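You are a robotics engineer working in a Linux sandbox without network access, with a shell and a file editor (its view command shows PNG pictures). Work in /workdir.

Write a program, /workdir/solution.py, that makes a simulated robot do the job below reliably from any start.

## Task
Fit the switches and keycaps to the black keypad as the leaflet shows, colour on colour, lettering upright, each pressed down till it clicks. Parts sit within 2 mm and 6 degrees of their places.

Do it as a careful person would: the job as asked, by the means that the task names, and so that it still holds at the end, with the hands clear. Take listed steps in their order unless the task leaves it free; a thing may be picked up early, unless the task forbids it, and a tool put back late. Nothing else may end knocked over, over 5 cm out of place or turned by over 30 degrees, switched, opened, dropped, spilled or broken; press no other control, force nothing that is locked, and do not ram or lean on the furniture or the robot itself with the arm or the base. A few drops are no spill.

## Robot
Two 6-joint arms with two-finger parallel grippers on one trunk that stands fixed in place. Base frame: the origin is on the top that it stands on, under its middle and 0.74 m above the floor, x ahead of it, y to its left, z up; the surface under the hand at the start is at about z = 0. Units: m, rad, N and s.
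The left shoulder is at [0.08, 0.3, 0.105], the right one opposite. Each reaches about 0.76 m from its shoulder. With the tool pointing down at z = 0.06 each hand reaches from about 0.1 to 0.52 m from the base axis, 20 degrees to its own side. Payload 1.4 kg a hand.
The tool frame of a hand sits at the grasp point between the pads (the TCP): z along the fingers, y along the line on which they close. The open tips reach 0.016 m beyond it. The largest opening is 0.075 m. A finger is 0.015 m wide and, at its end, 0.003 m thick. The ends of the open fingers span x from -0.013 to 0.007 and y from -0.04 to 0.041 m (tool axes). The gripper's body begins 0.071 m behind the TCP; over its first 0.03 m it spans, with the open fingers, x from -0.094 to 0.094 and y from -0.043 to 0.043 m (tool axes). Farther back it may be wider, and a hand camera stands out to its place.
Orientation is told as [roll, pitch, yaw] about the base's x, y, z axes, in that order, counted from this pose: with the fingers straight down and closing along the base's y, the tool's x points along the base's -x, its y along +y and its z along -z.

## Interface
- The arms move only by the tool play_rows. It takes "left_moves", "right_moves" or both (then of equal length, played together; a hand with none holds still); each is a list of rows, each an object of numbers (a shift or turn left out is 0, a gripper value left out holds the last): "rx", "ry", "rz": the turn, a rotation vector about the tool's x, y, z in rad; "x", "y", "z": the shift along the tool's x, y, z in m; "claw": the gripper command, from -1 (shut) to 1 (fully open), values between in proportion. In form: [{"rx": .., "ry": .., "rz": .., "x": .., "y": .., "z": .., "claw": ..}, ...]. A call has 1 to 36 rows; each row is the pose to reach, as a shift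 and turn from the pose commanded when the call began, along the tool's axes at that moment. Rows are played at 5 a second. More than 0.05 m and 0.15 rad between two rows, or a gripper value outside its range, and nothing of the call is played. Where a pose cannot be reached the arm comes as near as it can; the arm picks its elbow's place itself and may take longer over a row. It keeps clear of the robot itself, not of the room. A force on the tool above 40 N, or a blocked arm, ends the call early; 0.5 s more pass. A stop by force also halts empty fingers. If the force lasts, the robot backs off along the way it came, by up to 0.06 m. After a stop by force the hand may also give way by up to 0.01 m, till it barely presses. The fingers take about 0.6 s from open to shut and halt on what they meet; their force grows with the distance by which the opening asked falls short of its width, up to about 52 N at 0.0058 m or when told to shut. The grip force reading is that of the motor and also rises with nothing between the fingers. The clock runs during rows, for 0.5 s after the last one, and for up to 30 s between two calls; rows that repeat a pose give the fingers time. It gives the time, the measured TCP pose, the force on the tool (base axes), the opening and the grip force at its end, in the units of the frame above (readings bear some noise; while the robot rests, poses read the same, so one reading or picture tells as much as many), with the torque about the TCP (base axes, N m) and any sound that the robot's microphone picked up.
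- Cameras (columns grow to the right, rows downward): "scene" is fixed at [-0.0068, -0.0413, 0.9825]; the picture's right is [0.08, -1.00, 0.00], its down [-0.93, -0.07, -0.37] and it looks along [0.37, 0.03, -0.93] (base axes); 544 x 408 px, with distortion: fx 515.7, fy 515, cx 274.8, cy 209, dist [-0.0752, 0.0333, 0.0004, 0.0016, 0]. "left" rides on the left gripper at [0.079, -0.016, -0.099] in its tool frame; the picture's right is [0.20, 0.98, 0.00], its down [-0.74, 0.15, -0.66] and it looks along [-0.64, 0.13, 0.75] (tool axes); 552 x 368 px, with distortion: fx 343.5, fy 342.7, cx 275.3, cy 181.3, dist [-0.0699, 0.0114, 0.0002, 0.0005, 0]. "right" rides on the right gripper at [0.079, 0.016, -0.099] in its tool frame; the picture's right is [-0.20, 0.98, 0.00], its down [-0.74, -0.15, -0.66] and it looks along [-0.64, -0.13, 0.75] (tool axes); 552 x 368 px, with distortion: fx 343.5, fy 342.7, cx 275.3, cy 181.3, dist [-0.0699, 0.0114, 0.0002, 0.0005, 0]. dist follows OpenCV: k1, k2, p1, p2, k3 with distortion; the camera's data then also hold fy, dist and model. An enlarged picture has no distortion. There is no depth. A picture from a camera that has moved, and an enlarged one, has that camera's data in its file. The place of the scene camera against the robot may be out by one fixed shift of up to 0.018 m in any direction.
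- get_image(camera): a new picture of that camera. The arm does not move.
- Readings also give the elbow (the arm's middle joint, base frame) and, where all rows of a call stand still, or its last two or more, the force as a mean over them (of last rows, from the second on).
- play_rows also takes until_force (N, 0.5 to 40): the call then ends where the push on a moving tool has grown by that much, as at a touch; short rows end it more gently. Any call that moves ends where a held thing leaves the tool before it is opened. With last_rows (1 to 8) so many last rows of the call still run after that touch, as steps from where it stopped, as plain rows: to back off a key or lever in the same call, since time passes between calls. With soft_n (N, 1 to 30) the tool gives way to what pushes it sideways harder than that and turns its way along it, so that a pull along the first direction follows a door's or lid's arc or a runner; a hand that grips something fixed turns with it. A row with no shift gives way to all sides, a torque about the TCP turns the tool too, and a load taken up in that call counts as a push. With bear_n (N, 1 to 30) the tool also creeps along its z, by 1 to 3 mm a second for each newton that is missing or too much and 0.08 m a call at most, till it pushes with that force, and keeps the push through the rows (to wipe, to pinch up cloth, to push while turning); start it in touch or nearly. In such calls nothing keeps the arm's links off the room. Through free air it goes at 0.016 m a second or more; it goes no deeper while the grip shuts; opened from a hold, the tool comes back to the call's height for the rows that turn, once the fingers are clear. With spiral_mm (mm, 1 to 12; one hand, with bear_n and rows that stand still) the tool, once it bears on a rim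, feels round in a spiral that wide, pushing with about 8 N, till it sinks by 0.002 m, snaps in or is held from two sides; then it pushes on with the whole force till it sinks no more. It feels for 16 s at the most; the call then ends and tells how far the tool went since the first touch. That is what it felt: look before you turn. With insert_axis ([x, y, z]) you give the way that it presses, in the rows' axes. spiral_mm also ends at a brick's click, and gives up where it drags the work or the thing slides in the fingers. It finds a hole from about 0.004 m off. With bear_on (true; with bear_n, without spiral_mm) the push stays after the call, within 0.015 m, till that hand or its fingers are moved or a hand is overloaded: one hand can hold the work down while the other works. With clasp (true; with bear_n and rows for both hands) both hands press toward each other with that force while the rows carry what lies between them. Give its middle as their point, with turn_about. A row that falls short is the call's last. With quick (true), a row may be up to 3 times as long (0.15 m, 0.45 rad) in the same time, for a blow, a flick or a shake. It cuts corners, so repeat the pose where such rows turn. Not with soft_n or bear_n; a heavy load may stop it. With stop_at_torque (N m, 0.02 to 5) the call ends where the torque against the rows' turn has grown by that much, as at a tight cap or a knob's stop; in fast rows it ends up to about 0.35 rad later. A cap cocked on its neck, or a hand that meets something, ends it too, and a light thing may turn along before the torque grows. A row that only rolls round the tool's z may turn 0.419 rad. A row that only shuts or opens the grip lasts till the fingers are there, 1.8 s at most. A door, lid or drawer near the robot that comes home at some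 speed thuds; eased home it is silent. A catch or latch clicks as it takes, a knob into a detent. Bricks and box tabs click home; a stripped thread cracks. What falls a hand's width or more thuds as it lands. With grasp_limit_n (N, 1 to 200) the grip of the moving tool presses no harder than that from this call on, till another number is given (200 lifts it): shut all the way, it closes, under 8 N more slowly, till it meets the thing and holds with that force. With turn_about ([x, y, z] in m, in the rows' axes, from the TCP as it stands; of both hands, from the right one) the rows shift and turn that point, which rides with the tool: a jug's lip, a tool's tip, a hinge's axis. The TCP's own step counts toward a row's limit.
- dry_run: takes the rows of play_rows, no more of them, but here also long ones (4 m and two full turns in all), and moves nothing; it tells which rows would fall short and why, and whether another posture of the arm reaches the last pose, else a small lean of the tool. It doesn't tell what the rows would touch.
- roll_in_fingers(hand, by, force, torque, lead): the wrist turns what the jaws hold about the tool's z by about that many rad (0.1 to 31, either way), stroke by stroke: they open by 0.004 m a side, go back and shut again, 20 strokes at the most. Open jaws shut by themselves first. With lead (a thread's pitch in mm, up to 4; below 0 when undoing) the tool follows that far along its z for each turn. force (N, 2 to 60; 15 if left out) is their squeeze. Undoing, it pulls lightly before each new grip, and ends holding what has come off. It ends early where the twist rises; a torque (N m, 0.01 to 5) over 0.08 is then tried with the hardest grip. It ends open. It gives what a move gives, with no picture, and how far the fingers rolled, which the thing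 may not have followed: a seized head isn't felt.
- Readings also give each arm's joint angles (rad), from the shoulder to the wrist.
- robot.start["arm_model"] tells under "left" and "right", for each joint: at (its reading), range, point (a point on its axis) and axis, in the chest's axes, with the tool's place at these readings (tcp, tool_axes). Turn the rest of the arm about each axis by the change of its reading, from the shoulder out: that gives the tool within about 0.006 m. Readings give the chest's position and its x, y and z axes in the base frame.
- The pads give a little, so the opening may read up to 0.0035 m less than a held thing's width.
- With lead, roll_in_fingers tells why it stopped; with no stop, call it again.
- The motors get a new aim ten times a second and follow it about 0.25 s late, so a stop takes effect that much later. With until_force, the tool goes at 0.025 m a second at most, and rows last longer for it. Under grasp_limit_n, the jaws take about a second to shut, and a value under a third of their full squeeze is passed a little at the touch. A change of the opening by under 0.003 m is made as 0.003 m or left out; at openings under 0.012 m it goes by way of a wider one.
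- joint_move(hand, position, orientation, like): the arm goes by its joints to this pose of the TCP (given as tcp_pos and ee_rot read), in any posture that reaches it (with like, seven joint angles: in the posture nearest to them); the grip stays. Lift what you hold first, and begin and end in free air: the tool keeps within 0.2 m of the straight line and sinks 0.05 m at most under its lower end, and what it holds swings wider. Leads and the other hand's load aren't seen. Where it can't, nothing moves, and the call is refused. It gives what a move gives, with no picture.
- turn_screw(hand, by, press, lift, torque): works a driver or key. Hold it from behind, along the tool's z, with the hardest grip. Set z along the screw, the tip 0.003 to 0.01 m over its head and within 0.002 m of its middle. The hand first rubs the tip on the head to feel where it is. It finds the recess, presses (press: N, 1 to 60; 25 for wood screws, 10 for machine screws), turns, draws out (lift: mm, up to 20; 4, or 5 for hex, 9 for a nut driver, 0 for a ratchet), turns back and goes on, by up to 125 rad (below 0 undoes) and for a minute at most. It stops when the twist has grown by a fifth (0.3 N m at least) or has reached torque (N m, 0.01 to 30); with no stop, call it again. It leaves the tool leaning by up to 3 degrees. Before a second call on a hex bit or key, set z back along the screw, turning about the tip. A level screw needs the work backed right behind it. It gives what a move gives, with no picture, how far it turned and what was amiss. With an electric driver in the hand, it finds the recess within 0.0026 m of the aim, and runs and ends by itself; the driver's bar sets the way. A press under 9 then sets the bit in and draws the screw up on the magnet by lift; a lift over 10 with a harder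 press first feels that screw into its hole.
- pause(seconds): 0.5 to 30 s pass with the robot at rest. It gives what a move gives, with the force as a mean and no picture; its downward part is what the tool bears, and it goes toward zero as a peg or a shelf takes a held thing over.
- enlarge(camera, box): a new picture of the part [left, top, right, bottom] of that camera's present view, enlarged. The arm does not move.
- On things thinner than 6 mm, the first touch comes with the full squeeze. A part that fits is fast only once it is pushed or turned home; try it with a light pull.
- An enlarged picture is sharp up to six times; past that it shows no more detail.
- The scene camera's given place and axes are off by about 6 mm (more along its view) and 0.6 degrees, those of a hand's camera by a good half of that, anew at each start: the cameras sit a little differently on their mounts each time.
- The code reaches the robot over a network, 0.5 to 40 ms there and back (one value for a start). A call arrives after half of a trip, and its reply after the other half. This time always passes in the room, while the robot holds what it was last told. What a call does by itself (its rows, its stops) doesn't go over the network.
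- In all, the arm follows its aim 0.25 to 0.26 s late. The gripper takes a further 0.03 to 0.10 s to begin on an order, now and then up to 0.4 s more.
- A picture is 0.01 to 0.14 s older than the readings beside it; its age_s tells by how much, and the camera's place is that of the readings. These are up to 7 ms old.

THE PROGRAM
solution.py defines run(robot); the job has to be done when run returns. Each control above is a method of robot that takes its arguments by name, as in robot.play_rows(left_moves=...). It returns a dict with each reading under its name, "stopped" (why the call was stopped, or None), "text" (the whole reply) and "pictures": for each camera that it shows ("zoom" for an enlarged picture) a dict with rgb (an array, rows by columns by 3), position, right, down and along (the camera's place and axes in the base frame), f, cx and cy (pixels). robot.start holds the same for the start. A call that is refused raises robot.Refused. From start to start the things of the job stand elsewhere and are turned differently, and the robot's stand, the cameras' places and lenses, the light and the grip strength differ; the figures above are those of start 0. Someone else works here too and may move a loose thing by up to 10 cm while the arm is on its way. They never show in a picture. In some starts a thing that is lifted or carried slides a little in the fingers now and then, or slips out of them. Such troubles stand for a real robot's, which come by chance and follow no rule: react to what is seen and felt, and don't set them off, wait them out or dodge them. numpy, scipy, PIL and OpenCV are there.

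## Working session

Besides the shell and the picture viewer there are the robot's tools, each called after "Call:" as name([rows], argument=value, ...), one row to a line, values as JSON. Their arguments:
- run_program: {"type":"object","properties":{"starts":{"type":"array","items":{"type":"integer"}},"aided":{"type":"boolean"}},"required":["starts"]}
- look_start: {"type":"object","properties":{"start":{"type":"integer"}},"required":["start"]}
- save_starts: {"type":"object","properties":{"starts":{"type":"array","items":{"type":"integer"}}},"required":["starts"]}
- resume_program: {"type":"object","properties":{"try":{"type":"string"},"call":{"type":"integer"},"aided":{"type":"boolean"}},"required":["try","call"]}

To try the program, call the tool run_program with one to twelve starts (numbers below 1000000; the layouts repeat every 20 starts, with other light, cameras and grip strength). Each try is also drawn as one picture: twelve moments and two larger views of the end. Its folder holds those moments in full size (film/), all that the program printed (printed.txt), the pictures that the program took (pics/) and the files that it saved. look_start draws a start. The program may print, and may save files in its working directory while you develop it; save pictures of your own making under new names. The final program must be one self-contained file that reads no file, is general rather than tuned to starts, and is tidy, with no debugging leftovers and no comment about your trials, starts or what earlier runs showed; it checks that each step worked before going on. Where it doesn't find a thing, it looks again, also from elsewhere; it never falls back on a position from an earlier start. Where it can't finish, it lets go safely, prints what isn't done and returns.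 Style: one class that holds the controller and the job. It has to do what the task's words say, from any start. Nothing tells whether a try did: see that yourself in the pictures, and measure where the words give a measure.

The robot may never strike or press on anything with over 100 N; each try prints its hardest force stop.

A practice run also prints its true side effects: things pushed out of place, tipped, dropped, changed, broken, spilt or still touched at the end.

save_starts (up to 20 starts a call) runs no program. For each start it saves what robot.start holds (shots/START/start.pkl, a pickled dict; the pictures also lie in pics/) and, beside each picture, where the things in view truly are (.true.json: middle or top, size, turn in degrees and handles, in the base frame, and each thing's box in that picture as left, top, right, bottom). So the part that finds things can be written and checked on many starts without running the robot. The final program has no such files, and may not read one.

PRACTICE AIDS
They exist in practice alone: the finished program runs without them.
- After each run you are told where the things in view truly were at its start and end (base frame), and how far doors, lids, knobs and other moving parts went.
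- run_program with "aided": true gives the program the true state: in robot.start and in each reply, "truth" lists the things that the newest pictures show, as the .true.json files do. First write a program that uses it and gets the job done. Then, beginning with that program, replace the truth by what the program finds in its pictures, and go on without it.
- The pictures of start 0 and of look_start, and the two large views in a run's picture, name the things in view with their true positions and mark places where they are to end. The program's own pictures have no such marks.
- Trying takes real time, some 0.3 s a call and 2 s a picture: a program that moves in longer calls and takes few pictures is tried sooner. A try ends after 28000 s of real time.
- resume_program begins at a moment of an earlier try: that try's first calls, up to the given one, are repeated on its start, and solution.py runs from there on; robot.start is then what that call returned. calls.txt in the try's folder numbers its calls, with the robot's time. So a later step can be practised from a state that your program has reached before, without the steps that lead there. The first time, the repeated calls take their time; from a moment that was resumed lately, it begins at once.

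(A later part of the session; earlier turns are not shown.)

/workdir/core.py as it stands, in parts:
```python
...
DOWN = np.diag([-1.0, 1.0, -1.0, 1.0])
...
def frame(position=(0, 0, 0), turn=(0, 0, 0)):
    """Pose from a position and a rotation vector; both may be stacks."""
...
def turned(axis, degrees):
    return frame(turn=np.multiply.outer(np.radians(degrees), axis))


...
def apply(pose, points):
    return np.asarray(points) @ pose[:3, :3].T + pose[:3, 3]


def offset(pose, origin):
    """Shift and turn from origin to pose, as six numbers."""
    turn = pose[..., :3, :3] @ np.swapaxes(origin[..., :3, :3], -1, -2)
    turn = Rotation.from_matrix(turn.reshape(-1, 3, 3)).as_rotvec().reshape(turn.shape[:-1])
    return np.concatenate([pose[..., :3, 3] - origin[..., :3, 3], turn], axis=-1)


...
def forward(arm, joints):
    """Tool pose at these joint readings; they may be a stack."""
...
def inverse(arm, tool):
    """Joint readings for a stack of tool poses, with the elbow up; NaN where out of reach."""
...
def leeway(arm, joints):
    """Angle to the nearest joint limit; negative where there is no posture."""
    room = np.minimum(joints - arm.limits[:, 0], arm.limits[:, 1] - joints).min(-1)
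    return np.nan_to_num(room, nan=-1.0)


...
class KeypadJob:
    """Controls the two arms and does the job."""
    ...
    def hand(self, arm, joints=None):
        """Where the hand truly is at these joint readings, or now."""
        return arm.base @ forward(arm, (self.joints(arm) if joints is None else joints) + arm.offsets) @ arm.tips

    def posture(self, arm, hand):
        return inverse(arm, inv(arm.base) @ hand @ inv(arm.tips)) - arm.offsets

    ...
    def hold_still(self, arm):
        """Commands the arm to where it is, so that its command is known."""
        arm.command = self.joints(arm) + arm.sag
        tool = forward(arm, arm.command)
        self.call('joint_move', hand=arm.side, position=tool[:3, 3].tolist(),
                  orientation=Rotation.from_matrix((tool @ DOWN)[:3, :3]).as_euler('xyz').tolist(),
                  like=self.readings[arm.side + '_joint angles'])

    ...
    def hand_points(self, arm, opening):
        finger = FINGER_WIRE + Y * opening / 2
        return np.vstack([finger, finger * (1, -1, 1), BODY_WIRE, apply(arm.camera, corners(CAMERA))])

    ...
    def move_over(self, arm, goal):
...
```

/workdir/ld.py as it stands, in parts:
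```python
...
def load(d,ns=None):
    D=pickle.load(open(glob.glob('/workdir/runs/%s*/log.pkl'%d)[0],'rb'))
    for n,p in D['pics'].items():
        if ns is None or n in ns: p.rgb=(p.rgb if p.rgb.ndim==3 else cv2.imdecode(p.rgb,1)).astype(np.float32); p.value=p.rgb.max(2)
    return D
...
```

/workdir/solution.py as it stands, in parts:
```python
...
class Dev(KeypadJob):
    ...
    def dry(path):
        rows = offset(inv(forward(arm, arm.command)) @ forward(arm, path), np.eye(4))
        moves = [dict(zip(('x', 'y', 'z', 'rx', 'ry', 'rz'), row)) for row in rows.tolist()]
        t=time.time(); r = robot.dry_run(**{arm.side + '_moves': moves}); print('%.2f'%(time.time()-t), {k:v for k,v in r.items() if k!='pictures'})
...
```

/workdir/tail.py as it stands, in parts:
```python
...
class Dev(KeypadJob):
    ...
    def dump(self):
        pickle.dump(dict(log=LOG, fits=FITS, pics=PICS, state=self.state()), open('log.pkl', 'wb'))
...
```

```bash
cd /workdir && cat > e13.py <<'E'
exec(open('ld.py').read())
def show(d,a,b):
    D=load(d,[]); arm=D['state']['arms'][0]
    for n in range(a,b):
        l=D['log'][n-1]; r=l['reply']
        if 'right_joint angles' in r:
            nxt=D['log'][n]['cmd'][0] if n<len(D['log']) else None
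            rows=l['args'].get('right_moves',[])
            print(n,l['name'],len(rows),'t',r['time_s'],'read',np.array(r['right_joint angles']),'cmd',nxt,'tcp',r['right_tcp_pos'],'F',r['right_ft_force'],[x for x in r['text'].split('\n') if x and not x.startswith(('time_s','left','right','chest'))])
    return D
D=show('026_start3',470,482); print(len(D['log']))
E
python3 e13.py; cut -c1-150 runs/026_start10/trace.txt | sed -n 100,140p
```

```text
470 play_rows 1 t 1010.4 read [ 0.95 -0.02  0.    2.42  0.95  1.97 -1.14] cmd [ 0.95 -0.02  2.42  0.95  1.97 -1.14] tcp [0.236, -0.2272, 0.0253] F [-0.5, 0.2, 1.0] []
471 play_rows 14 t 1013.8 read [ 0.95 -0.08  0.    2.36  1.07  1.97 -1.14] cmd [ 0.95 -0.08  2.35  1.08  1.97 -1.14] tcp [0.236, -0.2268, 0.0505] F [0.5, 1.3, -0.5] []
473 play_rows 36 t 1018.7 read [ 0.91 -0.24  0.    2.44  0.99  2.07 -0.34] cmd [ 0.83 -0.53  2.6   0.83  2.3   1.24] tcp [0.2179, -0.2481, 0.0537] F [0.7, 2.0, 0.0] []
474 play_rows 5 t 1020.3 read [ 0.91 -0.24  0.    2.44  0.99  2.07 -0.33] cmd [ 0.84 -0.53  2.59  0.83  2.29  1.23] tcp [0.2177, -0.2482, 0.0536] F [0.0, 1.4, 1.4] []
476 play_rows 36 t 1028.3 read [ 0.96 -0.14  0.    2.48  1.04  2.13 -0.95] cmd [ 0.8  -0.42  2.57  0.78  2.17  0.49] tcp [0.2302, -0.2635, 0.0543] F [0.6, 1.4, -0.1] []
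477 play_rows 21 t 1033.0 read [ 0.84 -0.3   0.    2.52  0.93  2.09 -0.42] cmd [ 0.85 -0.49  2.66  0.75  2.3   1.24] tcp [0.2219, -0.2669, 0.0477] F [0.6, 0.4, 1.3] []
478 play_rows 36 t 1040.7 read [ 1.    0.01  0.    2.36  0.99  1.99 -0.17] cmd [ 0.62 -0.44  2.52  0.59  2.1   0.95] tcp [0.2011, -0.2167, 0.0267] F [-2.9, 6.5, 12.4] []
479 play_rows 2 t 1041.7 read [ 1.01  0.01  0.    2.36  0.99  1.99 -0.17] cmd [ 0.63 -0.44  2.51  0.6   2.1   0.94] tcp [0.2011, -0.2169, 0.0267] F [-1.2, 2.3, 8.9] []
480 play_rows 36 t 1044.4 read [ 1.14 -0.07  0.    2.55  1.18  2.14 -1.12] cmd [ 0.64 -0.51  2.58  0.62  2.12  0.99] tcp [0.2082, -0.2724, 0.0543] F [0.4, 0.7, 1.1] []
481 play_rows 3 t 1045.5 read [ 1.14 -0.07  0.    2.55  1.18  2.15 -1.14] cmd [ 0.63 -0.52  2.57  0.63  2.13  0.98] tcp [0.2089, -0.2721, 0.0544] F [0.9, 0.5, 0.1] []
633
   push [-1.8  1.2 -1.5 -0.3  2.1 -0. ] [-0.6, -0.2, 12.7] open 13.7
 534s #249 note green switch [ 280.7 -222.1   30.5    0.1   -0.8] gap 0.0  score 0.75 TRUE [0.295, -0.218, 0.029] yaw 90.0 tilt 0
 534s #250 measure_keypad [ 0.3 -0.  -0.5 -0.   0.1 -0. ] score 0.97
 534s #250 check_seat green switch seated True clicked True height -0.57
 534s #250 choose_grip right at [-0.3  0.   0.1] lean 65 side -0.0 hand tilt 37 yaw -12
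 543s #253 note blue switch [ 267.8 -336.5   18.6  102.3  168.8] gap 0.5  score 0.86 TRUE [0.281, -0.332, 0.013] yaw 169.0 tilt 102
 543s #253 choose_grip right at [-0.3  0.   0.1] lean 65 side 0.0 hand tilt 37 yaw -11
 554s #256 align 2 tries, left [ 0.7 -0.2  0.5 -0.  -0.2  0.2]
 558s #259 measure_held at [-1.8  0.  -0.2] lean 66 side 0.3 open 14.8 score 0.72 fits 2 TRUE [0.282, -0.333, 0.039] yaw -179.0 tilt 103
 562s #261 measure_held at [-1.9 -0.   0. ] lean 66 side 0.3 open 14.8 score 0.72 fits 2 TRUE [0.286, -0.329, 0.058] yaw 177.0 tilt 108
 598s #268 align 5 tries, left [-54.4  55.4 -50.  -20.4  32.7  36.2]
trouble: row 1 steps farther than a row can; nothing moved
 659s #302 note blue switch [ 319.6 -311.8   21.2  131.1  108.8] gap 0.1  score 0.64 TRUE [0.334, -0.307, 0.015] yaw -102.0 tilt 132
 659s #302 choose_grip right at [-0.2  0.  -0.2] lean 145 side -0.0 hand tilt -12 yaw -88
 668s #305 note blue switch [ 316.3 -313.3   21.3  131.5  109.2] gap -0.2  score 0.89 TRUE [0.334, -0.307, 0.015] yaw -102.0 tilt 132
 668s #305 choose_grip right at [-0.2 -0.  -2.2] lean 130 side 0.0 hand tilt 4 yaw -85
 672s #308 note blue switch [ 316.7 -314.1   21.3  131.7  109.2] gap 0.0  score 0.88 TRUE [0.334, -0.307, 0.015] yaw -102.0 tilt 132
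 672s #308 choose_grip right at [-0.2 -0.  -2.2] lean 130 side 0.0 hand tilt 4 yaw -85
 692s #314 align 5 tries, left [ 1.1 -1.9  0.8  0.2 -0.2 -0.5]
 697s #317 measure_held at [-1.   0.  -2.8] lean 90 side -3.3 open 14.4 score 0.66 fits 14 TRUE [0.334, -0.309, 0.041] yaw -173.0 tilt 93
 704s #319 measure_held at [-0.7  0.1 -3.1] lean 90 side -3.3 open 14.4 score 0.71 fits 2 TRUE [0.223, -0.227, 0.037] yaw -149.0 tilt 102
 711s #321 align 1 tries, left [ 0.2  0.8  0.1  0.   0.2 -0. ]
 719s #326 note blue switch [ 211.  -234.1   18.6  102.3  119.9] gap -0.5  score 0.80 TRUE [0.224, -0.229, 0.013] yaw -149.0 tilt 102
 719s #326 choose_grip right at [ 0.3 -0.  -1.9] lean -75 side 0.0 hand tilt -27 yaw 120
 728s #330 note blue switch [ 210.1 -233.9   18.6  102.   119.4] gap 0.2  score 0.81 TRUE [0.224, -0.229, 0.013] yaw -149.0 tilt 102
 728s #330 choose_grip right at [ 0.3  0.  -1.9] lean -75 side 0.0 hand tilt -27 yaw 119
 737s #334 note blue switch [ 210.7 -233.1   18.6  102.1  119.3] gap 0.1  score 0.81 TRUE [0.224, -0.229, 0.013] yaw -149.0 tilt 102
 737s #334 choose_grip right at [ 0.3  0.  -1.9] lean -75 side -0.0 hand tilt -27 yaw 119
 747s #338 note blue switch [ 210.6 -233.2   18.6  102.   119.3] gap -0.4  score 0.82 TRUE [0.224, -0.229, 0.013] yaw -149.0 tilt 102
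 747s #338 choose_grip right at [ 0.3  0.  -1.9] lean -75 side 0.0 hand tilt -27 yaw 119
 757s #342 note blue switch [ 210.8 -233.6   18.6  102.1  119.2] gap -0.1  score 0.84 TRUE [0.224, -0.229, 0.013] yaw -149.0 tilt 102
 757s #342 choose_grip right at [ 0.3  0.  -1.9] lean -75 side -0.0 hand tilt -27 yaw 119
trouble: the hand did not come over it
 764s #345 choose_grip right at [ 0.3  0.  -1.9] lean -75 side -0.0 hand tilt -27 yaw 119
 777s #349 note blue switch [ 210.  -233.7   18.7  102.3  119.3] gap 0.7  score 0.82 TRUE [0.224, -0.229, 0.013] yaw -149.0 tilt 102
 777s #349 choose_grip right at [ 0.3 -0.  -1.9] lean -75 side 0.0 hand tilt -27 yaw 119
 797s #355 align 5 tries, left [ 0.   0.3  0.2  0.4 -0.1 -0.2]
 802s #358 measure_held at [-1.6 -0.1 -3.3] lean -75 side -0.2 open 14.4 score 0.85 fits 2 TRUE [0.223, -0.228, 0.039] yaw -150.0 tilt 102
 807s #360 measure_held at [-1.4 -0.  -3.5] lean -75 side -0.1 open 14.4 score 0.85 fits 2 TRUE [0.226, -0.228, 0.038] yaw -179.0 tilt 101
 810s #361 align 0 tries, left [ 0.5 -0.7 -0.5 -0.   0.1 -0.5]
 819s #366 note blue switch [ 209.4 -233.5   18.6  102.5   90. ] gap 0.3  score 0.88 TRUE [0.224, -0.229, 0.013] yaw -179.0 tilt 102
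```

```bash
cd /workdir && cat > e13.py <<'E'
exec(open('ld.py').read())
D=load('026_start3',[]); r=D['log'][472]['reply']; print(r['text']); print([k for k in r]); 
arm=D['state']['arms'][0]; l=D['log'][472]; c0=D['log'][471]['cmd'][0]
T=forward(arm,c0)
for m in l['args']['right_moves']:
    P=T@frame([m['x'],m['y'],m['z']],[m['rx'],m['ry'],m['rz']]); print(inverse(arm,P),P[:3,3]*1e3)
import collections
C=collections.Counter()
for s in (1,3,4,5,6,8,10,11):
    D=load('026_start%d'%s,[])
    for l in D['log']:
        for k in l['reply']: C[k[:60]]+=1
print([(k,v) for k,v in C.items()])
E
python3 e13.py; sed -n 470,482p runs/026_start3/calls.txt | cut -c1-200
```

```text
time_s: 1018.7
left_tcp_pos: [0.2432, 0.3442, 0.1579]
left_ee_rot: [0.002, -0.016, -0.002]
left_ft_force: [0.0, 0.3, 0.1]
left_torque: [-0.01, 0.02, 0.0]
left_opening: 0.0238
left_gripper_force: 0.1
left_joint angles: [-0.194, -0.161, 0.0, 1.84, 1.447, 1.569, -0.195]
left_elbow: [0.0381, 0.2961, 0.3659]
right_tcp_pos: [0.2179, -0.2481, 0.0537]
right_ee_rot: [-0.459, 0.212, 1.209]
right_ft_force: [0.7, 2.0, 0.0]
right_torque: [-0.02, 0.01, -0.02]
right_opening: 0.0146
right_gripper_force: 25.2
right_joint angles: [0.906, -0.236, 0.0, 2.443, 0.986, 2.07, -0.34]
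right_elbow: [0.0341, -0.333, 0.362]
right hand out of reach, approached as far as the arm can: row 16 (row 16: the arm would meet the robot's body; short by 0.002 m and 0.14 rad)
right joints allow a turn about the tool's z of: [0.0, -1.571]
chest position: [0.0001, -0.0001, 0.1051]
chest axes: [[1.0, 0.0, 0.0], [0.0, 1.0, 0.0], [0.0, 0.0, 1.0]]
['stopped', 'text', 'time_s', 'left_tcp_pos', 'left_ee_rot', 'left_ft_force', 'left_torque', 'left_opening', 'left_gripper_force', 'left_joint angles', 'left_elbow', 'right_tcp_pos', 'right_ee_rot', 'right_ft_force', 'right_torque', 'right_opening', 'right_gripper_force', 'right_joint angles', 'right_elbow', 'right hand out of reach, approached as far as the arm can', "right joints allow a turn about the tool's z of", 'chest position', 'chest axes', 'truth']
[ 0.95 -0.09  2.38  1.06  1.97 -1.13] [ 235.68 -230.31   50.  ]
[ 0.95 -0.1   2.38  1.06  1.98 -1.1 ] [ 235.19 -231.41   50.5 ]
[ 0.94 -0.1   2.38  1.05  1.98 -1.07] [ 234.65 -232.53   50.99]
[ 0.94 -0.11  2.39  1.05  1.99 -1.04] [ 234.04 -233.72   51.49]
[ 0.94 -0.12  2.39  1.05  1.99 -1.  ] [ 233.34 -235.01   52.01]
[ 0.94 -0.12  2.39  1.04  2.   -0.96] [ 232.51 -236.43   52.54]
[ 0.94 -0.13  2.4   1.04  2.   -0.92] [ 231.53 -237.97   53.07]
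[ 0.93 -0.14  2.4   1.03  2.01 -0.86] [ 230.37 -239.63   53.59]
[ 0.93 -0.15  2.41  1.03  2.02 -0.8 ] [ 229.03 -241.38   54.05]
[ 0.93 -0.17  2.41  1.02  2.03 -0.74] [ 227.49 -243.17   54.42]
[ 0.92 -0.18  2.42  1.01  2.04 -0.66] [ 225.76 -244.94   54.65]
[ 0.92 -0.19  2.43  1.01  2.05 -0.58] [ 223.88 -246.62   54.7 ]
[ 0.92 -0.21  2.44  1.    2.06 -0.5 ] [ 221.89 -248.11   54.53]
[ 0.91 -0.23  2.45  0.99  2.07 -0.4 ] [ 219.86 -249.34   54.1 ]
[ 0.91 -0.25  2.46  0.98  2.09 -0.3 ] [ 217.89 -250.22   53.42]
[ 0.9  -0.27  2.47  0.97  2.1  -0.2 ] [ 216.06 -250.7    52.48]
[ 0.9  -0.28  2.48  0.96  2.12 -0.09] [ 214.48 -250.73   51.33]
[ 0.89 -0.3   2.49  0.95  2.13  0.01] [ 213.25 -250.31   50.03]
[ 0.89 -0.32  2.5   0.94  2.15  0.12] [ 212.43 -249.46   48.64]
[ 0.88 -0.34  2.51  0.93  2.16  0.23] [ 212.09 -248.22   47.26]
[ 0.88 -0.37  2.52  0.92  2.18  0.33] [ 212.3  -246.61   46.16]
[ 0.87 -0.39  2.53  0.91  2.19  0.43] [ 213.25 -244.5    46.26]
[ 0.87 -0.42  2.53  0.9   2.2   0.52] [ 214.51 -242.36   46.31]
[ 0.86 -0.44  2.54  0.89  2.21  0.61] [ 215.9  -240.4    45.72]
[ 0.86 -0.45  2.55  0.88  2.23  0.7 ] [ 217.52 -238.51   45.27]
[ 0.85 -0.47  2.56  0.87  2.24  0.78] [ 219.32 -236.72   45.04]
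[ 0.85 -0.48  2.57  0.86  2.25  0.85] [ 221.2  -235.07   45.02]
[ 0.85 -0.49  2.57  0.86  2.26  0.92] [ 223.07 -233.6    45.11]
[ 0.85 -0.5   2.58  0.85  2.26  0.98] [ 224.85 -232.37   45.09]
[ 0.84 -0.5   2.58  0.85  2.27  1.03] [ 226.46 -231.42   44.67]
[ 0.84 -0.51  2.59  0.84  2.28  1.08] [ 227.93 -230.67   44.2 ]
[ 0.84 -0.51  2.59  0.84  2.28  1.12] [ 229.31 -229.98   44.07]
[ 0.84 -0.52  2.59  0.83  2.29  1.15] [ 230.61 -229.33   44.26]
[ 0.83 -0.52  2.6   0.83  2.29  1.19] [ 231.82 -228.74   44.59]
[ 0.83 -0.53  2.6   0.83  2.3   1.21] [ 232.96 -228.21   44.98]
[ 0.83 -0.53  2.6   0.83  2.3   1.24] [ 234.07 -227.71   45.39]
[('stopped', 6202), ('text', 6202), ('time_s', 4181), ('left_tcp_pos', 4181), ('left_ee_rot', 4181), ('left_ft_force', 4181), ('left_torque', 4181), ('left_opening', 4181), ('left_gripper_force', 4181), ('left_joint angles', 4181), ('left_elbow', 4181), ('right_tcp_pos', 4181), ('right_ee_rot', 4181), ('right_ft_force', 4181), ('right_torque', 4181), ('right_opening', 4181), ('right_gripper_force', 4181), ('right_joint angles', 4181), ('right_elbow', 4181), ('chest position', 4181), ('chest axes', 4181), ('truth', 6202), ('left_mean force', 1156), ('right_mean force', 1156), ("right joints allow a turn about the tool's z of", 2715), ('2.43 times; it has an f, cx and cy of its own', 11), ("left joints allow a turn about the tool's z of", 1078), ('1.43 times; it has an f, cx and cy of its own', 5), ('1.92 times; it has an f, cx and cy of its own', 17), ('1.88 times; it has an f, cx and cy of its own', 15), ('1.87 times; it has an f, cx and cy of its own', 4), ('1.90 times; it has an f, cx and cy of its own', 20), ('1.89 times; it has an f, cx and cy of its own', 9), ('1.94 times; it has an f, cx and cy of its own', 23), ('1.80 times; it has an f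, cx and cy of its own', 3), ('1.79 times; it has an f, cx and cy of its own', 1), ('1.10 times; it has an f, cx and cy of its own', 3), ('1.83 times; it has an f, cx and cy of its own', 1), ('1.98 times; it has an f, cx and cy of its own', 14), ('0.94 times; it has an f, cx and cy of its own', 157), ('5.86 times; it has an f, cx and cy of its own', 6), ('5.30 times; it has an f, cx and cy of its own', 2), ('5.63 times; it has an f, cx and cy of its own', 5), ('5.32 times; it has an f, cx and cy of its own', 1), ('5.35 times; it has an f, cx and cy of its own', 3), ('5.61 times; it has an f, cx and cy of its own', 8), ('5.65 times; it has an f, cx and cy of its own', 3), ('5.69 times; it has an f, cx and cy of its own', 5), ('5.41 times; it has an f, cx and cy of its own', 9), ('5.53 times; it has an f, cx and cy of its own', 5), ('5.73 times; it has an f, cx and cy of its own', 6), ('5.43 times; it has an f, cx and cy of its own', 7), ('5.47 times; it has an f, cx and cy of its own', 8), ('5.39 times; it has an f, cx and cy of its own', 7), ('5.78 times; it has an f, cx and cy of its own', 11), ('5.60 times; it has an f, cx and cy of its own', 7), ('5.95 times; it has an f, cx and cy of its own', 5), ('4.37 times; it has an f, cx and cy of its own', 9), ('5.23 times; it has an f, cx and cy of its own', 9), ('5.21 times; it has an f, cx and cy of its own', 6), ('4.82 times; it has an f, cx and cy of its own', 34), ('4.55 times; it has an f, cx and cy of its own', 28), ('5.24 times; it has an f, cx and cy of its own', 12), ('2.14 times; it has an f, cx and cy of its own', 13), ('2.13 times; it has an f, cx and cy of its own', 6), ('heard', 64), ('4.77 times; it has an f, cx and cy of its own', 28), ('2.40 times; it has an f, cx and cy of its own', 2), ('3.87 times; it has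 an f, cx and cy of its own', 1), ('4.73 times; it has an f, cx and cy of its own', 55), ('4.53 times; it has an f, cx and cy of its own', 26), ('4.48 times; it has an f, cx and cy of its own', 10), ('5.29 times; it has an f, cx and cy of its own', 4), ('5.19 times; it has an f, cx and cy of its own', 6), ('2.15 times; it has an f, cx and cy of its own', 6), ('5.28 times; it has an f, cx and cy of its own', 8), ('4.81 times; it has an f, cx and cy of its own', 11), ('2.42 times; it has an f, cx and cy of its own', 4), ('4.57 times; it has an f, cx and cy of its own', 37), ('4.86 times; it has an f, cx and cy of its own', 52), ('3.89 times; it has an f, cx and cy of its own', 1), ('4.52 times; it has an f, cx and cy of its own', 23), ('4.78 times; it has an f, cx and cy of its own', 24), ('4.26 times; it has an f, cx and cy of its own', 5), ('4.91 times; it has an f, cx and cy of its own', 26), ('4.61 times; it has an f, cx and cy of its own', 32), ('3.86 times; it has an f, cx and cy of its own', 1), ('4.19 times; it has an f, cx and cy of its own', 5), ('4.94 times; it has an f, cx and cy of its own', 19), ('5.18 times; it has an f, cx and cy of its own', 6), ('2.12 times; it has an f, cx and cy of its own', 3), ('5.13 times; it has an f, cx and cy of its own', 5), ('4.71 times; it has an f, cx and cy of its own', 2), ('2.38 times; it has an f, cx and cy of its own', 1), ('4.76 times; it has an f, cx and cy of its own', 4), ('4.99 times; it has an f, cx and cy of its own', 35), ('4.89 times; it has an f, cx and cy of its own', 2), ('2.39 times; it has an f, cx and cy of its own', 2), ('4.80 times; it has an f, cx and cy of its own', 13), ('4.72 times; it has an f, cx and cy of its own', 9), ('5.14 times; it has an f, cx and cy of its own', 14), ('2.11 times; it has an f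, cx and cy of its own', 8), ('4.69 times; it has an f, cx and cy of its own', 43), ('2.37 times; it has an f, cx and cy of its own', 2), ('5.34 times; it has an f, cx and cy of its own', 5), ('2.41 times; it has an f, cx and cy of its own', 1), ('4.90 times; it has an f, cx and cy of its own', 44), ('2.22 times; it has an f, cx and cy of its own', 17), ('5.08 times; it has an f, cx and cy of its own', 4), ('2.51 times; it has an f, cx and cy of its own', 1), ('2.44 times; it has an f, cx and cy of its own', 8), ('1.91 times; it has an f, cx and cy of its own', 22), ('2.35 times; it has an f, cx and cy of its own', 3), ('2.47 times; it has an f, cx and cy of its own', 1), ('1.93 times; it has an f, cx and cy of its own', 15), ('5.77 times; it has an f, cx and cy of its own', 5), ('5.33 times; it has an f, cx and cy of its own', 3), ('5.37 times; it has an f, cx and cy of its own', 3), ('5.74 times; it has an f, cx and cy of its own', 7), ('5.89 times; it has an f, cx and cy of its own', 8), ('5.54 times; it has an f, cx and cy of its own', 3), ('5.64 times; it has an f, cx and cy of its own', 4), ('5.57 times; it has an f, cx and cy of its own', 2), ('5.84 times; it has an f, cx and cy of its own', 5), ('5.72 times; it has an f, cx and cy of its own', 4), ('5.92 times; it has an f, cx and cy of its own', 10), ('5.79 times; it has an f, cx and cy of its own', 8), ('5.85 times; it has an f, cx and cy of its own', 4), ('3.81 times; it has an f, cx and cy of its own', 1), ('4.16 times; it has an f, cx and cy of its own', 1), ('4.10 times; it has an f, cx and cy of its own', 6), ('4.74 times; it has an f, cx and cy of its own', 4), ('3.92 times; it has an f, cx and cy of its own', 2), ('4.13 times; it has an f, cx and cy of its own', 7), ('3.97 times; it has an f, cx and cy of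 its own', 4), ('2.20 times; it has an f, cx and cy of its own', 5), ('4.59 times; it has an f, cx and cy of its own', 9), ('4.56 times; it has an f, cx and cy of its own', 13), ('4.65 times; it has an f, cx and cy of its own', 32), ('4.95 times; it has an f, cx and cy of its own', 16), ('4.03 times; it has an f, cx and cy of its own', 3), ('4.09 times; it has an f, cx and cy of its own', 4), ('stopped in row 1 (right hand)', 1), ('4.50 times; it has an f, cx and cy of its own', 9), ('1.95 times; it has an f, cx and cy of its own', 17), ('4.41 times; it has an f, cx and cy of its own', 6), ('4.67 times; it has an f, cx and cy of its own', 4), ('4.27 times; it has an f, cx and cy of its own', 5), ('2.17 times; it has an f, cx and cy of its own', 6), ('4.54 times; it has an f, cx and cy of its own', 3), ('right hand out of reach, approached as far as the arm can', 12), ('1.44 times; it has an f, cx and cy of its own', 7), ('1.96 times; it has an f, cx and cy of its own', 7), ('3.59 times; it has an f, cx and cy of its own', 1), ('3.69 times; it has an f, cx and cy of its own', 1), ('2.06 times; it has an f, cx and cy of its own', 18), ('2.09 times; it has an f, cx and cy of its own', 1), ('5.52 times; it has an f, cx and cy of its own', 3), ('5.31 times; it has an f, cx and cy of its own', 1), ('5.51 times; it has an f, cx and cy of its own', 3), ('5.62 times; it has an f, cx and cy of its own', 4), ('5.56 times; it has an f, cx and cy of its own', 3), ('5.67 times; it has an f, cx and cy of its own', 6), ('5.76 times; it has an f, cx and cy of its own', 2), ('5.96 times; it has an f, cx and cy of its own', 3), ('5.45 times; it has an f, cx and cy of its own', 1), ('5.40 times; it has an f, cx and cy of its own', 8), ('5.83 times; it has an f, cx and cy of its own', 3), ('3.98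 times; it has an f, cx and cy of its own', 1), ('4.20 times; it has an f, cx and cy of its own', 3), ('5.87 times; it has an f, cx and cy of its own', 6), ('4.14 times; it has an f, cx and cy of its own', 2), ('1.97 times; it has an f, cx and cy of its own', 33), ('2.21 times; it has an f, cx and cy of its own', 9), ('4.92 times; it has an f, cx and cy of its own', 2), ('4.00 times; it has an f, cx and cy of its own', 4), ('4.45 times; it has an f, cx and cy of its own', 7), ('4.01 times; it has an f, cx and cy of its own', 1), ('4.49 times; it has an f, cx and cy of its own', 8), ('2.24 times; it has an f, cx and cy of its own', 13), ('4.58 times; it has an f, cx and cy of its own', 3), ('4.17 times; it has an f, cx and cy of its own', 1), ('4.42 times; it has an f, cx and cy of its own', 4), ('2.23 times; it has an f, cx and cy of its own', 19), ('1.99 times; it has an f, cx and cy of its own', 12), ('2.25 times; it has an f, cx and cy of its own', 8), ('2.27 times; it has an f, cx and cy of its own', 8), ('2.01 times; it has an f, cx and cy of its own', 6), ('2.00 times; it has an f, cx and cy of its own', 43), ('4.60 times; it has an f, cx and cy of its own', 3), ('2.29 times; it has an f, cx and cy of its own', 3), ('4.63 times; it has an f, cx and cy of its own', 3), ('2.31 times; it has an f, cx and cy of its own', 2), ('2.33 times; it has an f, cx and cy of its own', 2), ('2.02 times; it has an f, cx and cy of its own', 15), ('1.74 times; it has an f, cx and cy of its own', 1), ('1.75 times; it has an f, cx and cy of its own', 2), ('2.95 times; it has an f, cx and cy of its own', 1), ('2.30 times; it has an f, cx and cy of its own', 8), ('2.53 times; it has an f, cx and cy of its own', 1), ('5.46 times; it has an f, cx and cy of its own', 8), ('5.58 times; it has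 an f, cx and cy of its own', 1), ('5.36 times; it has an f, cx and cy of its own', 4), ('5.94 times; it has an f, cx and cy of its own', 3), ('5.70 times; it has an f, cx and cy of its own', 3), ('5.44 times; it has an f, cx and cy of its own', 4), ('5.81 times; it has an f, cx and cy of its own', 3), ('5.42 times; it has an f, cx and cy of its own', 3), ('3.88 times; it has an f, cx and cy of its own', 1), ('4.23 times; it has an f, cx and cy of its own', 2), ('2.03 times; it has an f, cx and cy of its own', 25), ('2.04 times; it has an f, cx and cy of its own', 14), ('5.00 times; it has an f, cx and cy of its own', 11), ('3.85 times; it has an f, cx and cy of its own', 2), ('4.46 times; it has an f, cx and cy of its own', 3), ('4.05 times; it has an f, cx and cy of its own', 1), ('4.64 times; it has an f, cx and cy of its own', 8), ('5.93 times; it has an f, cx and cy of its own', 12), ('5.88 times; it has an f, cx and cy of its own', 4), ('5.90 times; it has an f, cx and cy of its own', 6), ('5.48 times; it has an f, cx and cy of its own', 1), ('5.98 times; it has an f, cx and cy of its own', 1), ('5.04 times; it has an f, cx and cy of its own', 19), ('4.40 times; it has an f, cx and cy of its own', 3), ('4.51 times; it has an f, cx and cy of its own', 13), ('4.47 times; it has an f, cx and cy of its own', 2), ('2.18 times; it has an f, cx and cy of its own', 3), ('4.43 times; it has an f, cx and cy of its own', 1), ('4.44 times; it has an f, cx and cy of its own', 6), ('2.19 times; it has an f, cx and cy of its own', 5), ('4.93 times; it has an f, cx and cy of its own', 1), ('4.68 times; it has an f, cx and cy of its own', 4), ('5.91 times; it has an f, cx and cy of its own', 3), ('5.59 times; it has an f, cx and cy of its own', 3), ('5.68 times; it has an f, cx and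 cy of its own', 2), ('5.80 times; it has an f, cx and cy of its own', 5), ('5.49 times; it has an f, cx and cy of its own', 3), ('5.97 times; it has an f, cx and cy of its own', 1), ('2.26 times; it has an f, cx and cy of its own', 3), ('5.82 times; it has an f, cx and cy of its own', 3), ('5.50 times; it has an f, cx and cy of its own', 2), ('4.04 times; it has an f, cx and cy of its own', 1), ('2.05 times; it has an f, cx and cy of its own', 8), ('1.85 times; it has an f, cx and cy of its own', 1), ('1.13 times; it has an f, cx and cy of its own', 1), ('1.77 times; it has an f, cx and cy of its own', 1), ('4.33 times; it has an f, cx and cy of its own', 6), ('5.09 times; it has an f, cx and cy of its own', 14), ('2.08 times; it has an f, cx and cy of its own', 12), ('2.34 times; it has an f, cx and cy of its own', 3), ('5.12 times; it has an f, cx and cy of its own', 1), ('4.85 times; it has an f, cx and cy of its own', 7), ('2.36 times; it has an f, cx and cy of its own', 2), ('5.71 times; it has an f, cx and cy of its own', 1), ('5.66 times; it has an f, cx and cy of its own', 3), ('2.07 times; it has an f, cx and cy of its own', 3), ('4.34 times; it has an f, cx and cy of its own', 4), ('1.86 times; it has an f, cx and cy of its own', 1), ('3.03 times; it has an f, cx and cy of its own', 1), ('3.73 times; it has an f, cx and cy of its own', 1), ('3.57 times; it has an f, cx and cy of its own', 1), ('1.84 times; it has an f, cx and cy of its own', 2), ('1.12 times; it has an f, cx and cy of its own', 2), ('4.29 times; it has an f, cx and cy of its own', 2), ('4.30 times; it has an f, cx and cy of its own', 3), ('2.28 times; it has an f, cx and cy of its own', 3), ('4.07 times; it has an f, cx and cy of its own', 3), ('4.38 times; it has an f, cx and cy of its own',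 1), ('5.05 times; it has an f, cx and cy of its own', 1), ('5.03 times; it has an f, cx and cy of its own', 12), ('3.70 times; it has an f, cx and cy of its own', 1), ('2.46 times; it has an f, cx and cy of its own', 1), ('4.28 times; it has an f, cx and cy of its own', 1), ('3.12 times; it has an f, cx and cy of its own', 1), ('4.36 times; it has an f, cx and cy of its own', 3), ('3.16 times; it has an f, cx and cy of its own', 1), ('2.57 times; it has an f, cx and cy of its own', 1), ('5.55 times; it has an f, cx and cy of its own', 1), ('3.83 times; it has an f, cx and cy of its own', 1), ('4.12 times; it has an f, cx and cy of its own', 1), ('4.70 times; it has an f, cx and cy of its own', 1), ('4.06 times; it has an f, cx and cy of its own', 2), ('3.80 times; it has an f, cx and cy of its own', 1), ('4.35 times; it has an f, cx and cy of its own', 1), ('3.93 times; it has an f, cx and cy of its own', 2), ('1.39 times; it has an f, cx and cy of its own', 1), ('4.96 times; it has an f, cx and cy of its own', 1), ('4.87 times; it has an f, cx and cy of its own', 2), ('2.16 times; it has an f, cx and cy of its own', 1), ('3.82 times; it has an f, cx and cy of its own', 1), ('1.82 times; it has an f, cx and cy of its own', 1), ('5.38 times; it has an f, cx and cy of its own', 1), ('3.96 times; it has an f, cx and cy of its own', 1), ('4.25 times; it has an f, cx and cy of its own', 1), ('4.66 times; it has an f, cx and cy of its own', 1), ('4.22 times; it has an f, cx and cy of its own', 1), ('2.32 times; it has an f, cx and cy of its own', 1), ('3.95 times; it has an f, cx and cy of its own', 1), ('4.24 times; it has an f, cx and cy of its own', 1), ('4.39 times; it has an f, cx and cy of its own', 1)]
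470 1010.4 s play_rows
471 1013.8 s play_rows
472 1013.8 s enlarge
473 1018.7 s play_rows
474 1020.3 s play_rows
475 1020.3 s enlarge
476 1028.3 s play_rows
477 1033.0 s play_rows
478 1040.7 s play_rows
479 1041.7 s play_rows
480 1044.4 s play_rows
481 1045.5 s play_rows
482 1047.5 s play_rows
```

```bash
cd /workdir && cat > e14.py <<'E'
def run(robot):
    job = KeypadJob(robot); out=[]
    rng=np.random.default_rng(int(abs(robot.start['right_tcp_pos'][2]*1e5)))
    for arm in job.arms:
        job.hold_still(arm); job.move_over(arm,arm.park)
        n=0
        while n<1200:
            r,a,z=rng.uniform(0.1,0.34),rng.uniform(-1.7,1.7),rng.choice([rng.uniform(0.01,0.08),rng.uniform(0.02,0.3)])
            H=frame(np.r_[arm.points[0,:2]+r*np.array([np.cos(a),np.sin(a)]),z])@turned(Z,rng.uniform(-180,180))@turned(Y,rng.uniform(-55,55))@turned(X,rng.uniform(-15,15))@DOWN
            q=job.posture(arm,H)
            if not leeway(arm,q)>0.03: continue
            n+=1
            rows = offset(inv(forward(arm, arm.command)) @ forward(arm, q[None]), np.eye(4))
            moves = [dict(zip(('x', 'y', 'z', 'rx', 'ry', 'rz'), row)) for row in rows.tolist()]
            out.append((arm.side,q,robot.dry_run(**{arm.side + '_moves': moves})['text']))
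    pickle.dump((out,job.arms),open('dry.pkl','wb'))
E
cat core.py tail.py e14.py > solution.py
```

```text
(no output)
```

Call:
run_program(starts=[1,3,4])

```text
start 1: the program ran to its end; ended at 73 s after 2404 calls; force stops 0; side effects: none; picture: runs/028_start1/film.png
truly, at the start (base frame, m): red key switch middle [0.352, 0.054, 0.013], turned -60.0 degrees; red keycap middle [0.412, -0.203, 0.012], turned 70.0 degrees; yellow key switch middle [0.397, 0.227, 0.013], turned 156.0 degrees; yellow keycap middle [0.318, -0.277, 0.012], turned -40.0 degrees; green key switch middle [0.298, 0.132, 0.013], turned -105.0 degrees; green keycap middle [0.402, -0.07, 0.012], turned -67.0 degrees; blue key switch middle [0.426, 0.144, 0.013], turned -22.0 degrees; blue keycap middle [0.34, 0.018, 0.012], turned -93.0 degrees; orange key switch middle [0.373, -0.213, 0.013], turned 69.0 degrees; keypad case middle [0.295, -0.08, 0.022], turned -90.0 degrees; grey job board middle [0.305, -0.08, 0.008], turned -90.0 degrees; keypad leaflet middle [0.58, -0.08, 0.133], turned -90.0 degrees
truly, at the end (base frame, m): red key switch middle [0.352, 0.054, 0.013], turned -60.0 degrees; red keycap middle [0.412, -0.203, 0.012], turned 70.0 degrees; yellow key switch middle [0.397, 0.227, 0.013], turned 156.0 degrees; yellow keycap middle [0.318, -0.277, 0.012], turned -40.0 degrees; green key switch middle [0.298, 0.132, 0.013], turned -105.0 degrees; green keycap middle [0.402, -0.07, 0.012], turned -67.0 degrees; blue key switch middle [0.426, 0.144, 0.013], turned -22.0 degrees; blue keycap middle [0.34, 0.018, 0.012], turned -93.0 degrees; orange key switch middle [0.373, -0.213, 0.013], turned 69.0 degrees; orange keycap middle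 [0.312, -0.394, 0.012], turned -40.0 degrees; keypad case middle [0.295, -0.08, 0.022], turned -90.0 degrees; grey job board middle [0.305, -0.08, 0.008], turned -90.0 degrees; keypad leaflet middle [0.58, -0.08, 0.133], turned -90.0 degrees

start 3: the program ran to its end; ended at 63 s after 2404 calls; force stops 0; side effects: none; picture: runs/028_start3/film.png
truly, at the start (base frame, m): red key switch middle [0.354, -0.167, 0.013], turned -43.0 degrees; red keycap middle [0.385, -0.334, 0.012], turned 41.0 degrees; yellow key switch middle [0.303, 0.167, 0.013], turned -30.0 degrees; yellow keycap middle [0.363, -0.069, 0.012], turned 12.0 degrees; green key switch middle [0.39, -0.235, 0.013], turned -152.0 degrees; green keycap middle [0.399, -0.091, 0.012], turned -144.0 degrees; blue key switch middle [0.297, -0.243, 0.013], turned 92.0 degrees; blue keycap middle [0.414, -0.29, 0.012], turned -67.0 degrees; orange key switch middle [0.31, -0.017, 0.013], turned -39.0 degrees; orange keycap middle [0.422, -0.359, 0.012], turned -11.0 degrees; keypad case middle [0.295, -0.13, 0.022], turned -90.0 degrees; grey job board middle [0.305, -0.13, 0.008], turned -90.0 degrees; keypad leaflet middle [0.58, -0.13, 0.133], turned -90.0 degrees
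truly, at the end (base frame, m): red key switch middle [0.354, -0.167, 0.013], turned -43.0 degrees; red keycap middle [0.385, -0.334, 0.012], turned 41.0 degrees; yellow key switch middle [0.303, 0.167, 0.013], turned -30.0 degrees; yellow keycap middle [0.363, -0.069, 0.012], turned 12.0 degrees; green key switch middle [0.39, -0.235, 0.013], turned -152.0 degrees; green keycap middle [0.399, -0.091, 0.012], turned -144.0 degrees; blue key switch middle [0.297, -0.243, 0.013], turned 92.0 degrees; blue keycap middle [0.414, -0.29, 0.012], turned -67.0 degrees; orange key switch middle [0.31, -0.017, 0.013], turned -39.0 degrees; orange keycap middle [0.422, -0.359, 0.012], turned -11.0 degrees; keypad case middle [0.295, -0.13, 0.022], turned -90.0 degrees; grey job board middle [0.305, -0.13, 0.008], turned -90.0 degrees; keypad leaflet middle [0.58, -0.13, 0.133], turned -90.0 degrees

start 4: the program ran to its end; ended at 46 s after 2404 calls; force stops 0; side effects: none; picture: runs/028_start4/film.png
truly, at the start (base frame, m): red key switch middle [0.388, -0.001, 0.013], turned 130.0 degrees; red keycap middle [0.364, -0.338, 0.012], turned 92.0 degrees; yellow key switch middle [0.329, 0.158, 0.013], turned -126.0 degrees; yellow keycap middle [0.426, -0.139, 0.012], turned 48.0 degrees; green key switch middle [0.385, -0.131, 0.013], turned -101.0 degrees; green keycap middle [0.314, -0.386, 0.012], turned -42.0 degrees; blue key switch middle [0.366, 0.039, 0.013], turned 15.0 degrees; blue keycap middle [0.383, -0.401, 0.012], turned 142.0 degrees; orange key switch middle [0.357, -0.086, 0.013], turned -3.0 degrees; orange keycap middle [0.374, -0.513, 0.012], turned 90.0 degrees; keypad case middle [0.295, -0.18, 0.022], turned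 -90.0 degrees; grey job board middle [0.305, -0.18, 0.008], turned -90.0 degrees; keypad leaflet middle [0.58, -0.17, 0.133], turned -89.0 degrees
truly, at the end (base frame, m): red key switch middle [0.388, -0.001, 0.013], turned 130.0 degrees; red keycap middle [0.364, -0.338, 0.012], turned 92.0 degrees; yellow key switch middle [0.329, 0.158, 0.013], turned -126.0 degrees; yellow keycap middle [0.426, -0.139, 0.012], turned 48.0 degrees; green key switch middle [0.385, -0.131, 0.013], turned -101.0 degrees; green keycap middle [0.314, -0.386, 0.012], turned -42.0 degrees; blue key switch middle [0.366, 0.039, 0.013], turned 15.0 degrees; blue keycap middle [0.383, -0.401, 0.012], turned 142.0 degrees; orange key switch middle [0.357, -0.086, 0.013], turned -3.0 degrees; orange keycap middle [0.374, -0.513, 0.012], turned 90.0 degrees; keypad case middle [0.295, -0.18, 0.022], turned -90.0 degrees; grey job board middle [0.305, -0.18, 0.008], turned -90.0 degrees; keypad leaflet middle [0.58, -0.17, 0.133], turned -89.0 degrees
```

```bash
cd /workdir && cat > e13.py <<'E'
exec(open('ld.py').read())
import collections,re
C=collections.Counter(); data=[]
for s in (1,3,4):
    out,arms=pickle.load(open('runs/028_start%d/dry.pkl'%s,'rb'))
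    job=KeypadJob.__new__(KeypadJob)
    for side,q,t in out:
        arm=[a for a in arms if a.side==side][0]
        k=re.sub(r'[-\d.]+','#',t)[:130]; C[k]+=1
        data.append((side,q,job.hand(arm,q),arm,t))
for k,v in C.most_common(12): print(v,repr(k))
pickle.dump(data,open('dryall.pkl','wb'))
print(arms[0].points, arms[0].home)
E
python3 e13.py
```

```text
5354 'every row is in reach'
712 "left hand would fall short: row # (row #: the arm would meet the robot's body; short by # m and # rad; no clear posture reaches th"
705 "right hand would fall short: row # (row #: the arm would meet the robot's body; short by # m and # rad; no clear posture reaches t"
108 'left hand would fall short: row # (row #: joint # at its end (# is at the shoulder); short by # m and # rad; another posture of th'
106 'right hand would fall short: row # (row #: joint # at its end (# is at the shoulder); short by # m and # rad; another posture of t'
89 "right hand would fall short: row # (row #: the arm would meet the robot's body; short by # m and # rad; another posture of the arm"
82 "left hand would fall short: row # (row #: the arm would meet the robot's body; short by # m and # rad; another posture of the arm "
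18 'left hand would fall short: row # (row #: joint # at its end (# is at the shoulder); short by # m and # rad; no clear posture reac'
15 'right hand would fall short: row # (row #: joint # at its end (# is at the shoulder); short by # m and # rad; no clear posture rea'
6 'right hand would fall short: row # (row #: joint #, # at its end (# is at the shoulder); short by # m and # rad; another posture o'
2 "right hand would fall short: row # (row #: the arm can't take that pose from this posture; short by # m and # rad; no clear postur"
1 'left hand would fall short: row # (row #: joint #, # at its end (# is at the shoulder); short by # m and # rad; another posture of'
[[ 0.06 -0.3   0.06]
 [ 0.08 -0.3   0.1 ]
 [ 0.19 -0.3   0.34]
 [ 0.44 -0.3   0.37]
 [ 0.48 -0.3   0.29]
 [ 0.44 -0.3   0.26]] [0.01 0.44 1.28 1.42 1.56 0.02]
```

```bash
cd /workdir && cat > e13.py <<'E'
exec(open('ld.py').read())
data=pickle.load(open('dryall.pkl','rb'))
data=[d for d in data if 'in reach' in d[4] or 'no clear' in d[4] and 'meet' in d[4]]
job=KeypadJob.__new__(KeypadJob)
y=np.array(['meet' in d[4] for d in data]); Q=np.array([d[1] for d in data]); H=np.array([d[2] for d in data])
base=np.array([d[3].points[0] for d in data])
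P=np.array([apply(d[2],job.hand_points(d[3],0.03)) for d in data])
rel=P-base[:,None]; r=norm(rel[...,:2],axis=-1); z=P[...,2]
print(len(y),y.sum())
rp=norm(P[...,:2],axis=-1).min(1); print('pole dist of hits',np.percentile(rp[y],[0,5,50]))
for h in (0.08,0.1,0.12,0.14,0.16,0.2,0.25,0.3,0.5):
    d=np.hypot(np.maximum(r-0.04,0),np.maximum(z-h,0)).min(1)+0.04
    print(h,'hit d pct',np.percentile(d[y],[50,90,99,100]).round(3),'free share under',[(t,round((d[~y]<t).mean(),3),int((d[y]>t).sum())) for t in (0.08,0.1,0.12,0.14)])
d=r.min(1); k=np.argsort(-(d*y))[:25]
for i in k: print(data[i][0],Q[i],'d %.3f'%d[i],H[i,:3,3],'pole %.3f'%rp[i])
E
python3 e13.py
```

```text
6771 1417
pole dist of hits [0.   0.01 0.21]
0.08 hit d pct [0.08 0.19 0.28 0.31] free share under [(0.08, np.float64(0.005), 675), (0.1, np.float64(0.056), 386), (0.12, np.float64(0.156), 280), (0.14, np.float64(0.262), 247)]
0.1 hit d pct [0.07 0.19 0.28 0.3 ] free share under [(0.08, np.float64(0.012), 550), (0.1, np.float64(0.08), 354), (0.12, np.float64(0.186), 276), (0.14, np.float64(0.291), 243)]
0.12 hit d pct [0.07 0.19 0.28 0.3 ] free share under [(0.08, np.float64(0.022), 491), (0.1, np.float64(0.105), 334), (0.12, np.float64(0.213), 274), (0.14, np.float64(0.315), 240)]
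0.14 hit d pct [0.06 0.19 0.28 0.3 ] free share under [(0.08, np.float64(0.035), 471), (0.1, np.float64(0.126), 331), (0.12, np.float64(0.234), 271), (0.14, np.float64(0.337), 236)]
0.16 hit d pct [0.06 0.19 0.28 0.3 ] free share under [(0.08, np.float64(0.049), 462), (0.1, np.float64(0.142), 330), (0.12, np.float64(0.251), 270), (0.14, np.float64(0.353), 231)]
0.2 hit d pct [0.06 0.18 0.27 0.3 ] free share under [(0.08, np.float64(0.068), 453), (0.1, np.float64(0.162), 326), (0.12, np.float64(0.269), 268), (0.14, np.float64(0.373), 227)]
0.25 hit d pct [0.06 0.18 0.27 0.3 ] free share under [(0.08, np.float64(0.078), 449), (0.1, np.float64(0.172), 323), (0.12, np.float64(0.277), 267), (0.14, np.float64(0.382), 227)]
0.3 hit d pct [0.06 0.18 0.27 0.3 ] free share under [(0.08, np.float64(0.081), 449), (0.1, np.float64(0.175), 323), (0.12, np.float64(0.28), 267), (0.14, np.float64(0.384), 227)]
0.5 hit d pct [0.06 0.18 0.27 0.3 ] free share under [(0.08, np.float64(0.083), 449), (0.1, np.float64(0.176), 323), (0.12, np.float64(0.282), 267), (0.14, np.float64(0.386), 227)]
right [ 1.52  0.47  1.53  1.37  1.32 -1.63] d 0.304 [0.08 0.03 0.04] pole 0.009
left [1.41 0.43 1.68 1.09 1.88 1.16] d 0.301 [ 0.13 -0.03  0.01] pole 0.024
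right [ 1.89  0.53  1.63  1.24  2.07 -1.13] d 0.301 [0.08 0.04 0.04] pole 0.004
right [1.62 0.4  1.68 1.18 1.86 1.47] d 0.295 [0.05 0.03 0.02] pole 0.022
right [1.7  0.36 1.65 1.24 1.9  1.57] d 0.294 [0.04 0.03 0.04] pole 0.008
right [ 1.86  0.77  1.47  1.42  2.2  -0.71] d 0.292 [0.1  0.03 0.03] pole 0.015
left [ 1.88  0.49  1.52  1.35  1.78 -1.01] d 0.288 [ 0.03 -0.02  0.05] pole 0.004
right [ 1.84  0.41  1.88  0.97  1.99 -1.41] d 0.288 [0.09 0.03 0.01] pole 0.008
left [ 1.75  0.6   1.46  1.35  1.91 -0.81] d 0.285 [ 0.09 -0.03  0.04] pole 0.032
left [ 2.09  0.74  1.49  1.46  2.3  -0.65] d 0.284 [ 0.03 -0.03  0.05] pole 0.002
left [ 1.6   0.32  1.66  1.24  1.21 -1.32] d 0.282 [ 0.03 -0.02  0.06] pole 0.003
left [ 1.94  0.43  1.87  1.05  2.25 -1.15] d 0.279 [ 0.09 -0.03  0.04] pole 0.006
left [ 1.92  0.66  1.47  1.44  2.08 -0.72] d 0.278 [ 0.07 -0.02  0.05] pole 0.002
right [1.5  0.29 1.84 1.07 1.62 1.4 ] d 0.277 [0.05 0.02 0.02] pole 0.031
left [1.54 0.46 1.55 1.37 1.68 0.84] d 0.274 [0.05 0.01 0.05] pole 0.023
left [ 1.56  0.47  1.59  1.16  1.4  -0.93] d 0.273 [ 0.07 -0.04  0.02] pole 0.042
left [1.38 0.72 1.42 1.47 1.21 0.36] d 0.272 [0.04 0.   0.03] pole 0.019
right [1.14 0.57 1.8  1.21 0.74 0.88] d 0.272 [0.03 0.02 0.05] pole 0.029
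right [ 2.07  0.5   1.8   1.2   2.22 -0.99] d 0.269 [0.05 0.01 0.04] pole 0.009
left [ 1.88  0.24  1.95  0.91  2.06 -1.19] d 0.269 [ 0.08 -0.03  0.05] pole 0.004
left [ 2.1   0.63  1.63  1.34  2.3  -0.73] d 0.269 [ 0.04 -0.02  0.05] pole 0.001
right [ 1.59  0.4   1.82  1.16  1.75 -1.52] d 0.268 [ 0.13 -0.    0.01] pole 0.019
left [ 2.03  0.45  1.71  1.34  1.96 -1.21] d 0.268 [0.03 0.   0.05] pole 0.007
left [1.86 0.2  1.94 0.96 2.28 1.39] d 0.268 [ 0.05 -0.03  0.04] pole 0.010
left [ 1.49  0.09  1.94  0.88  1.26 -1.35] d 0.268 [ 0.07 -0.04  0.06] pole 0.002
```

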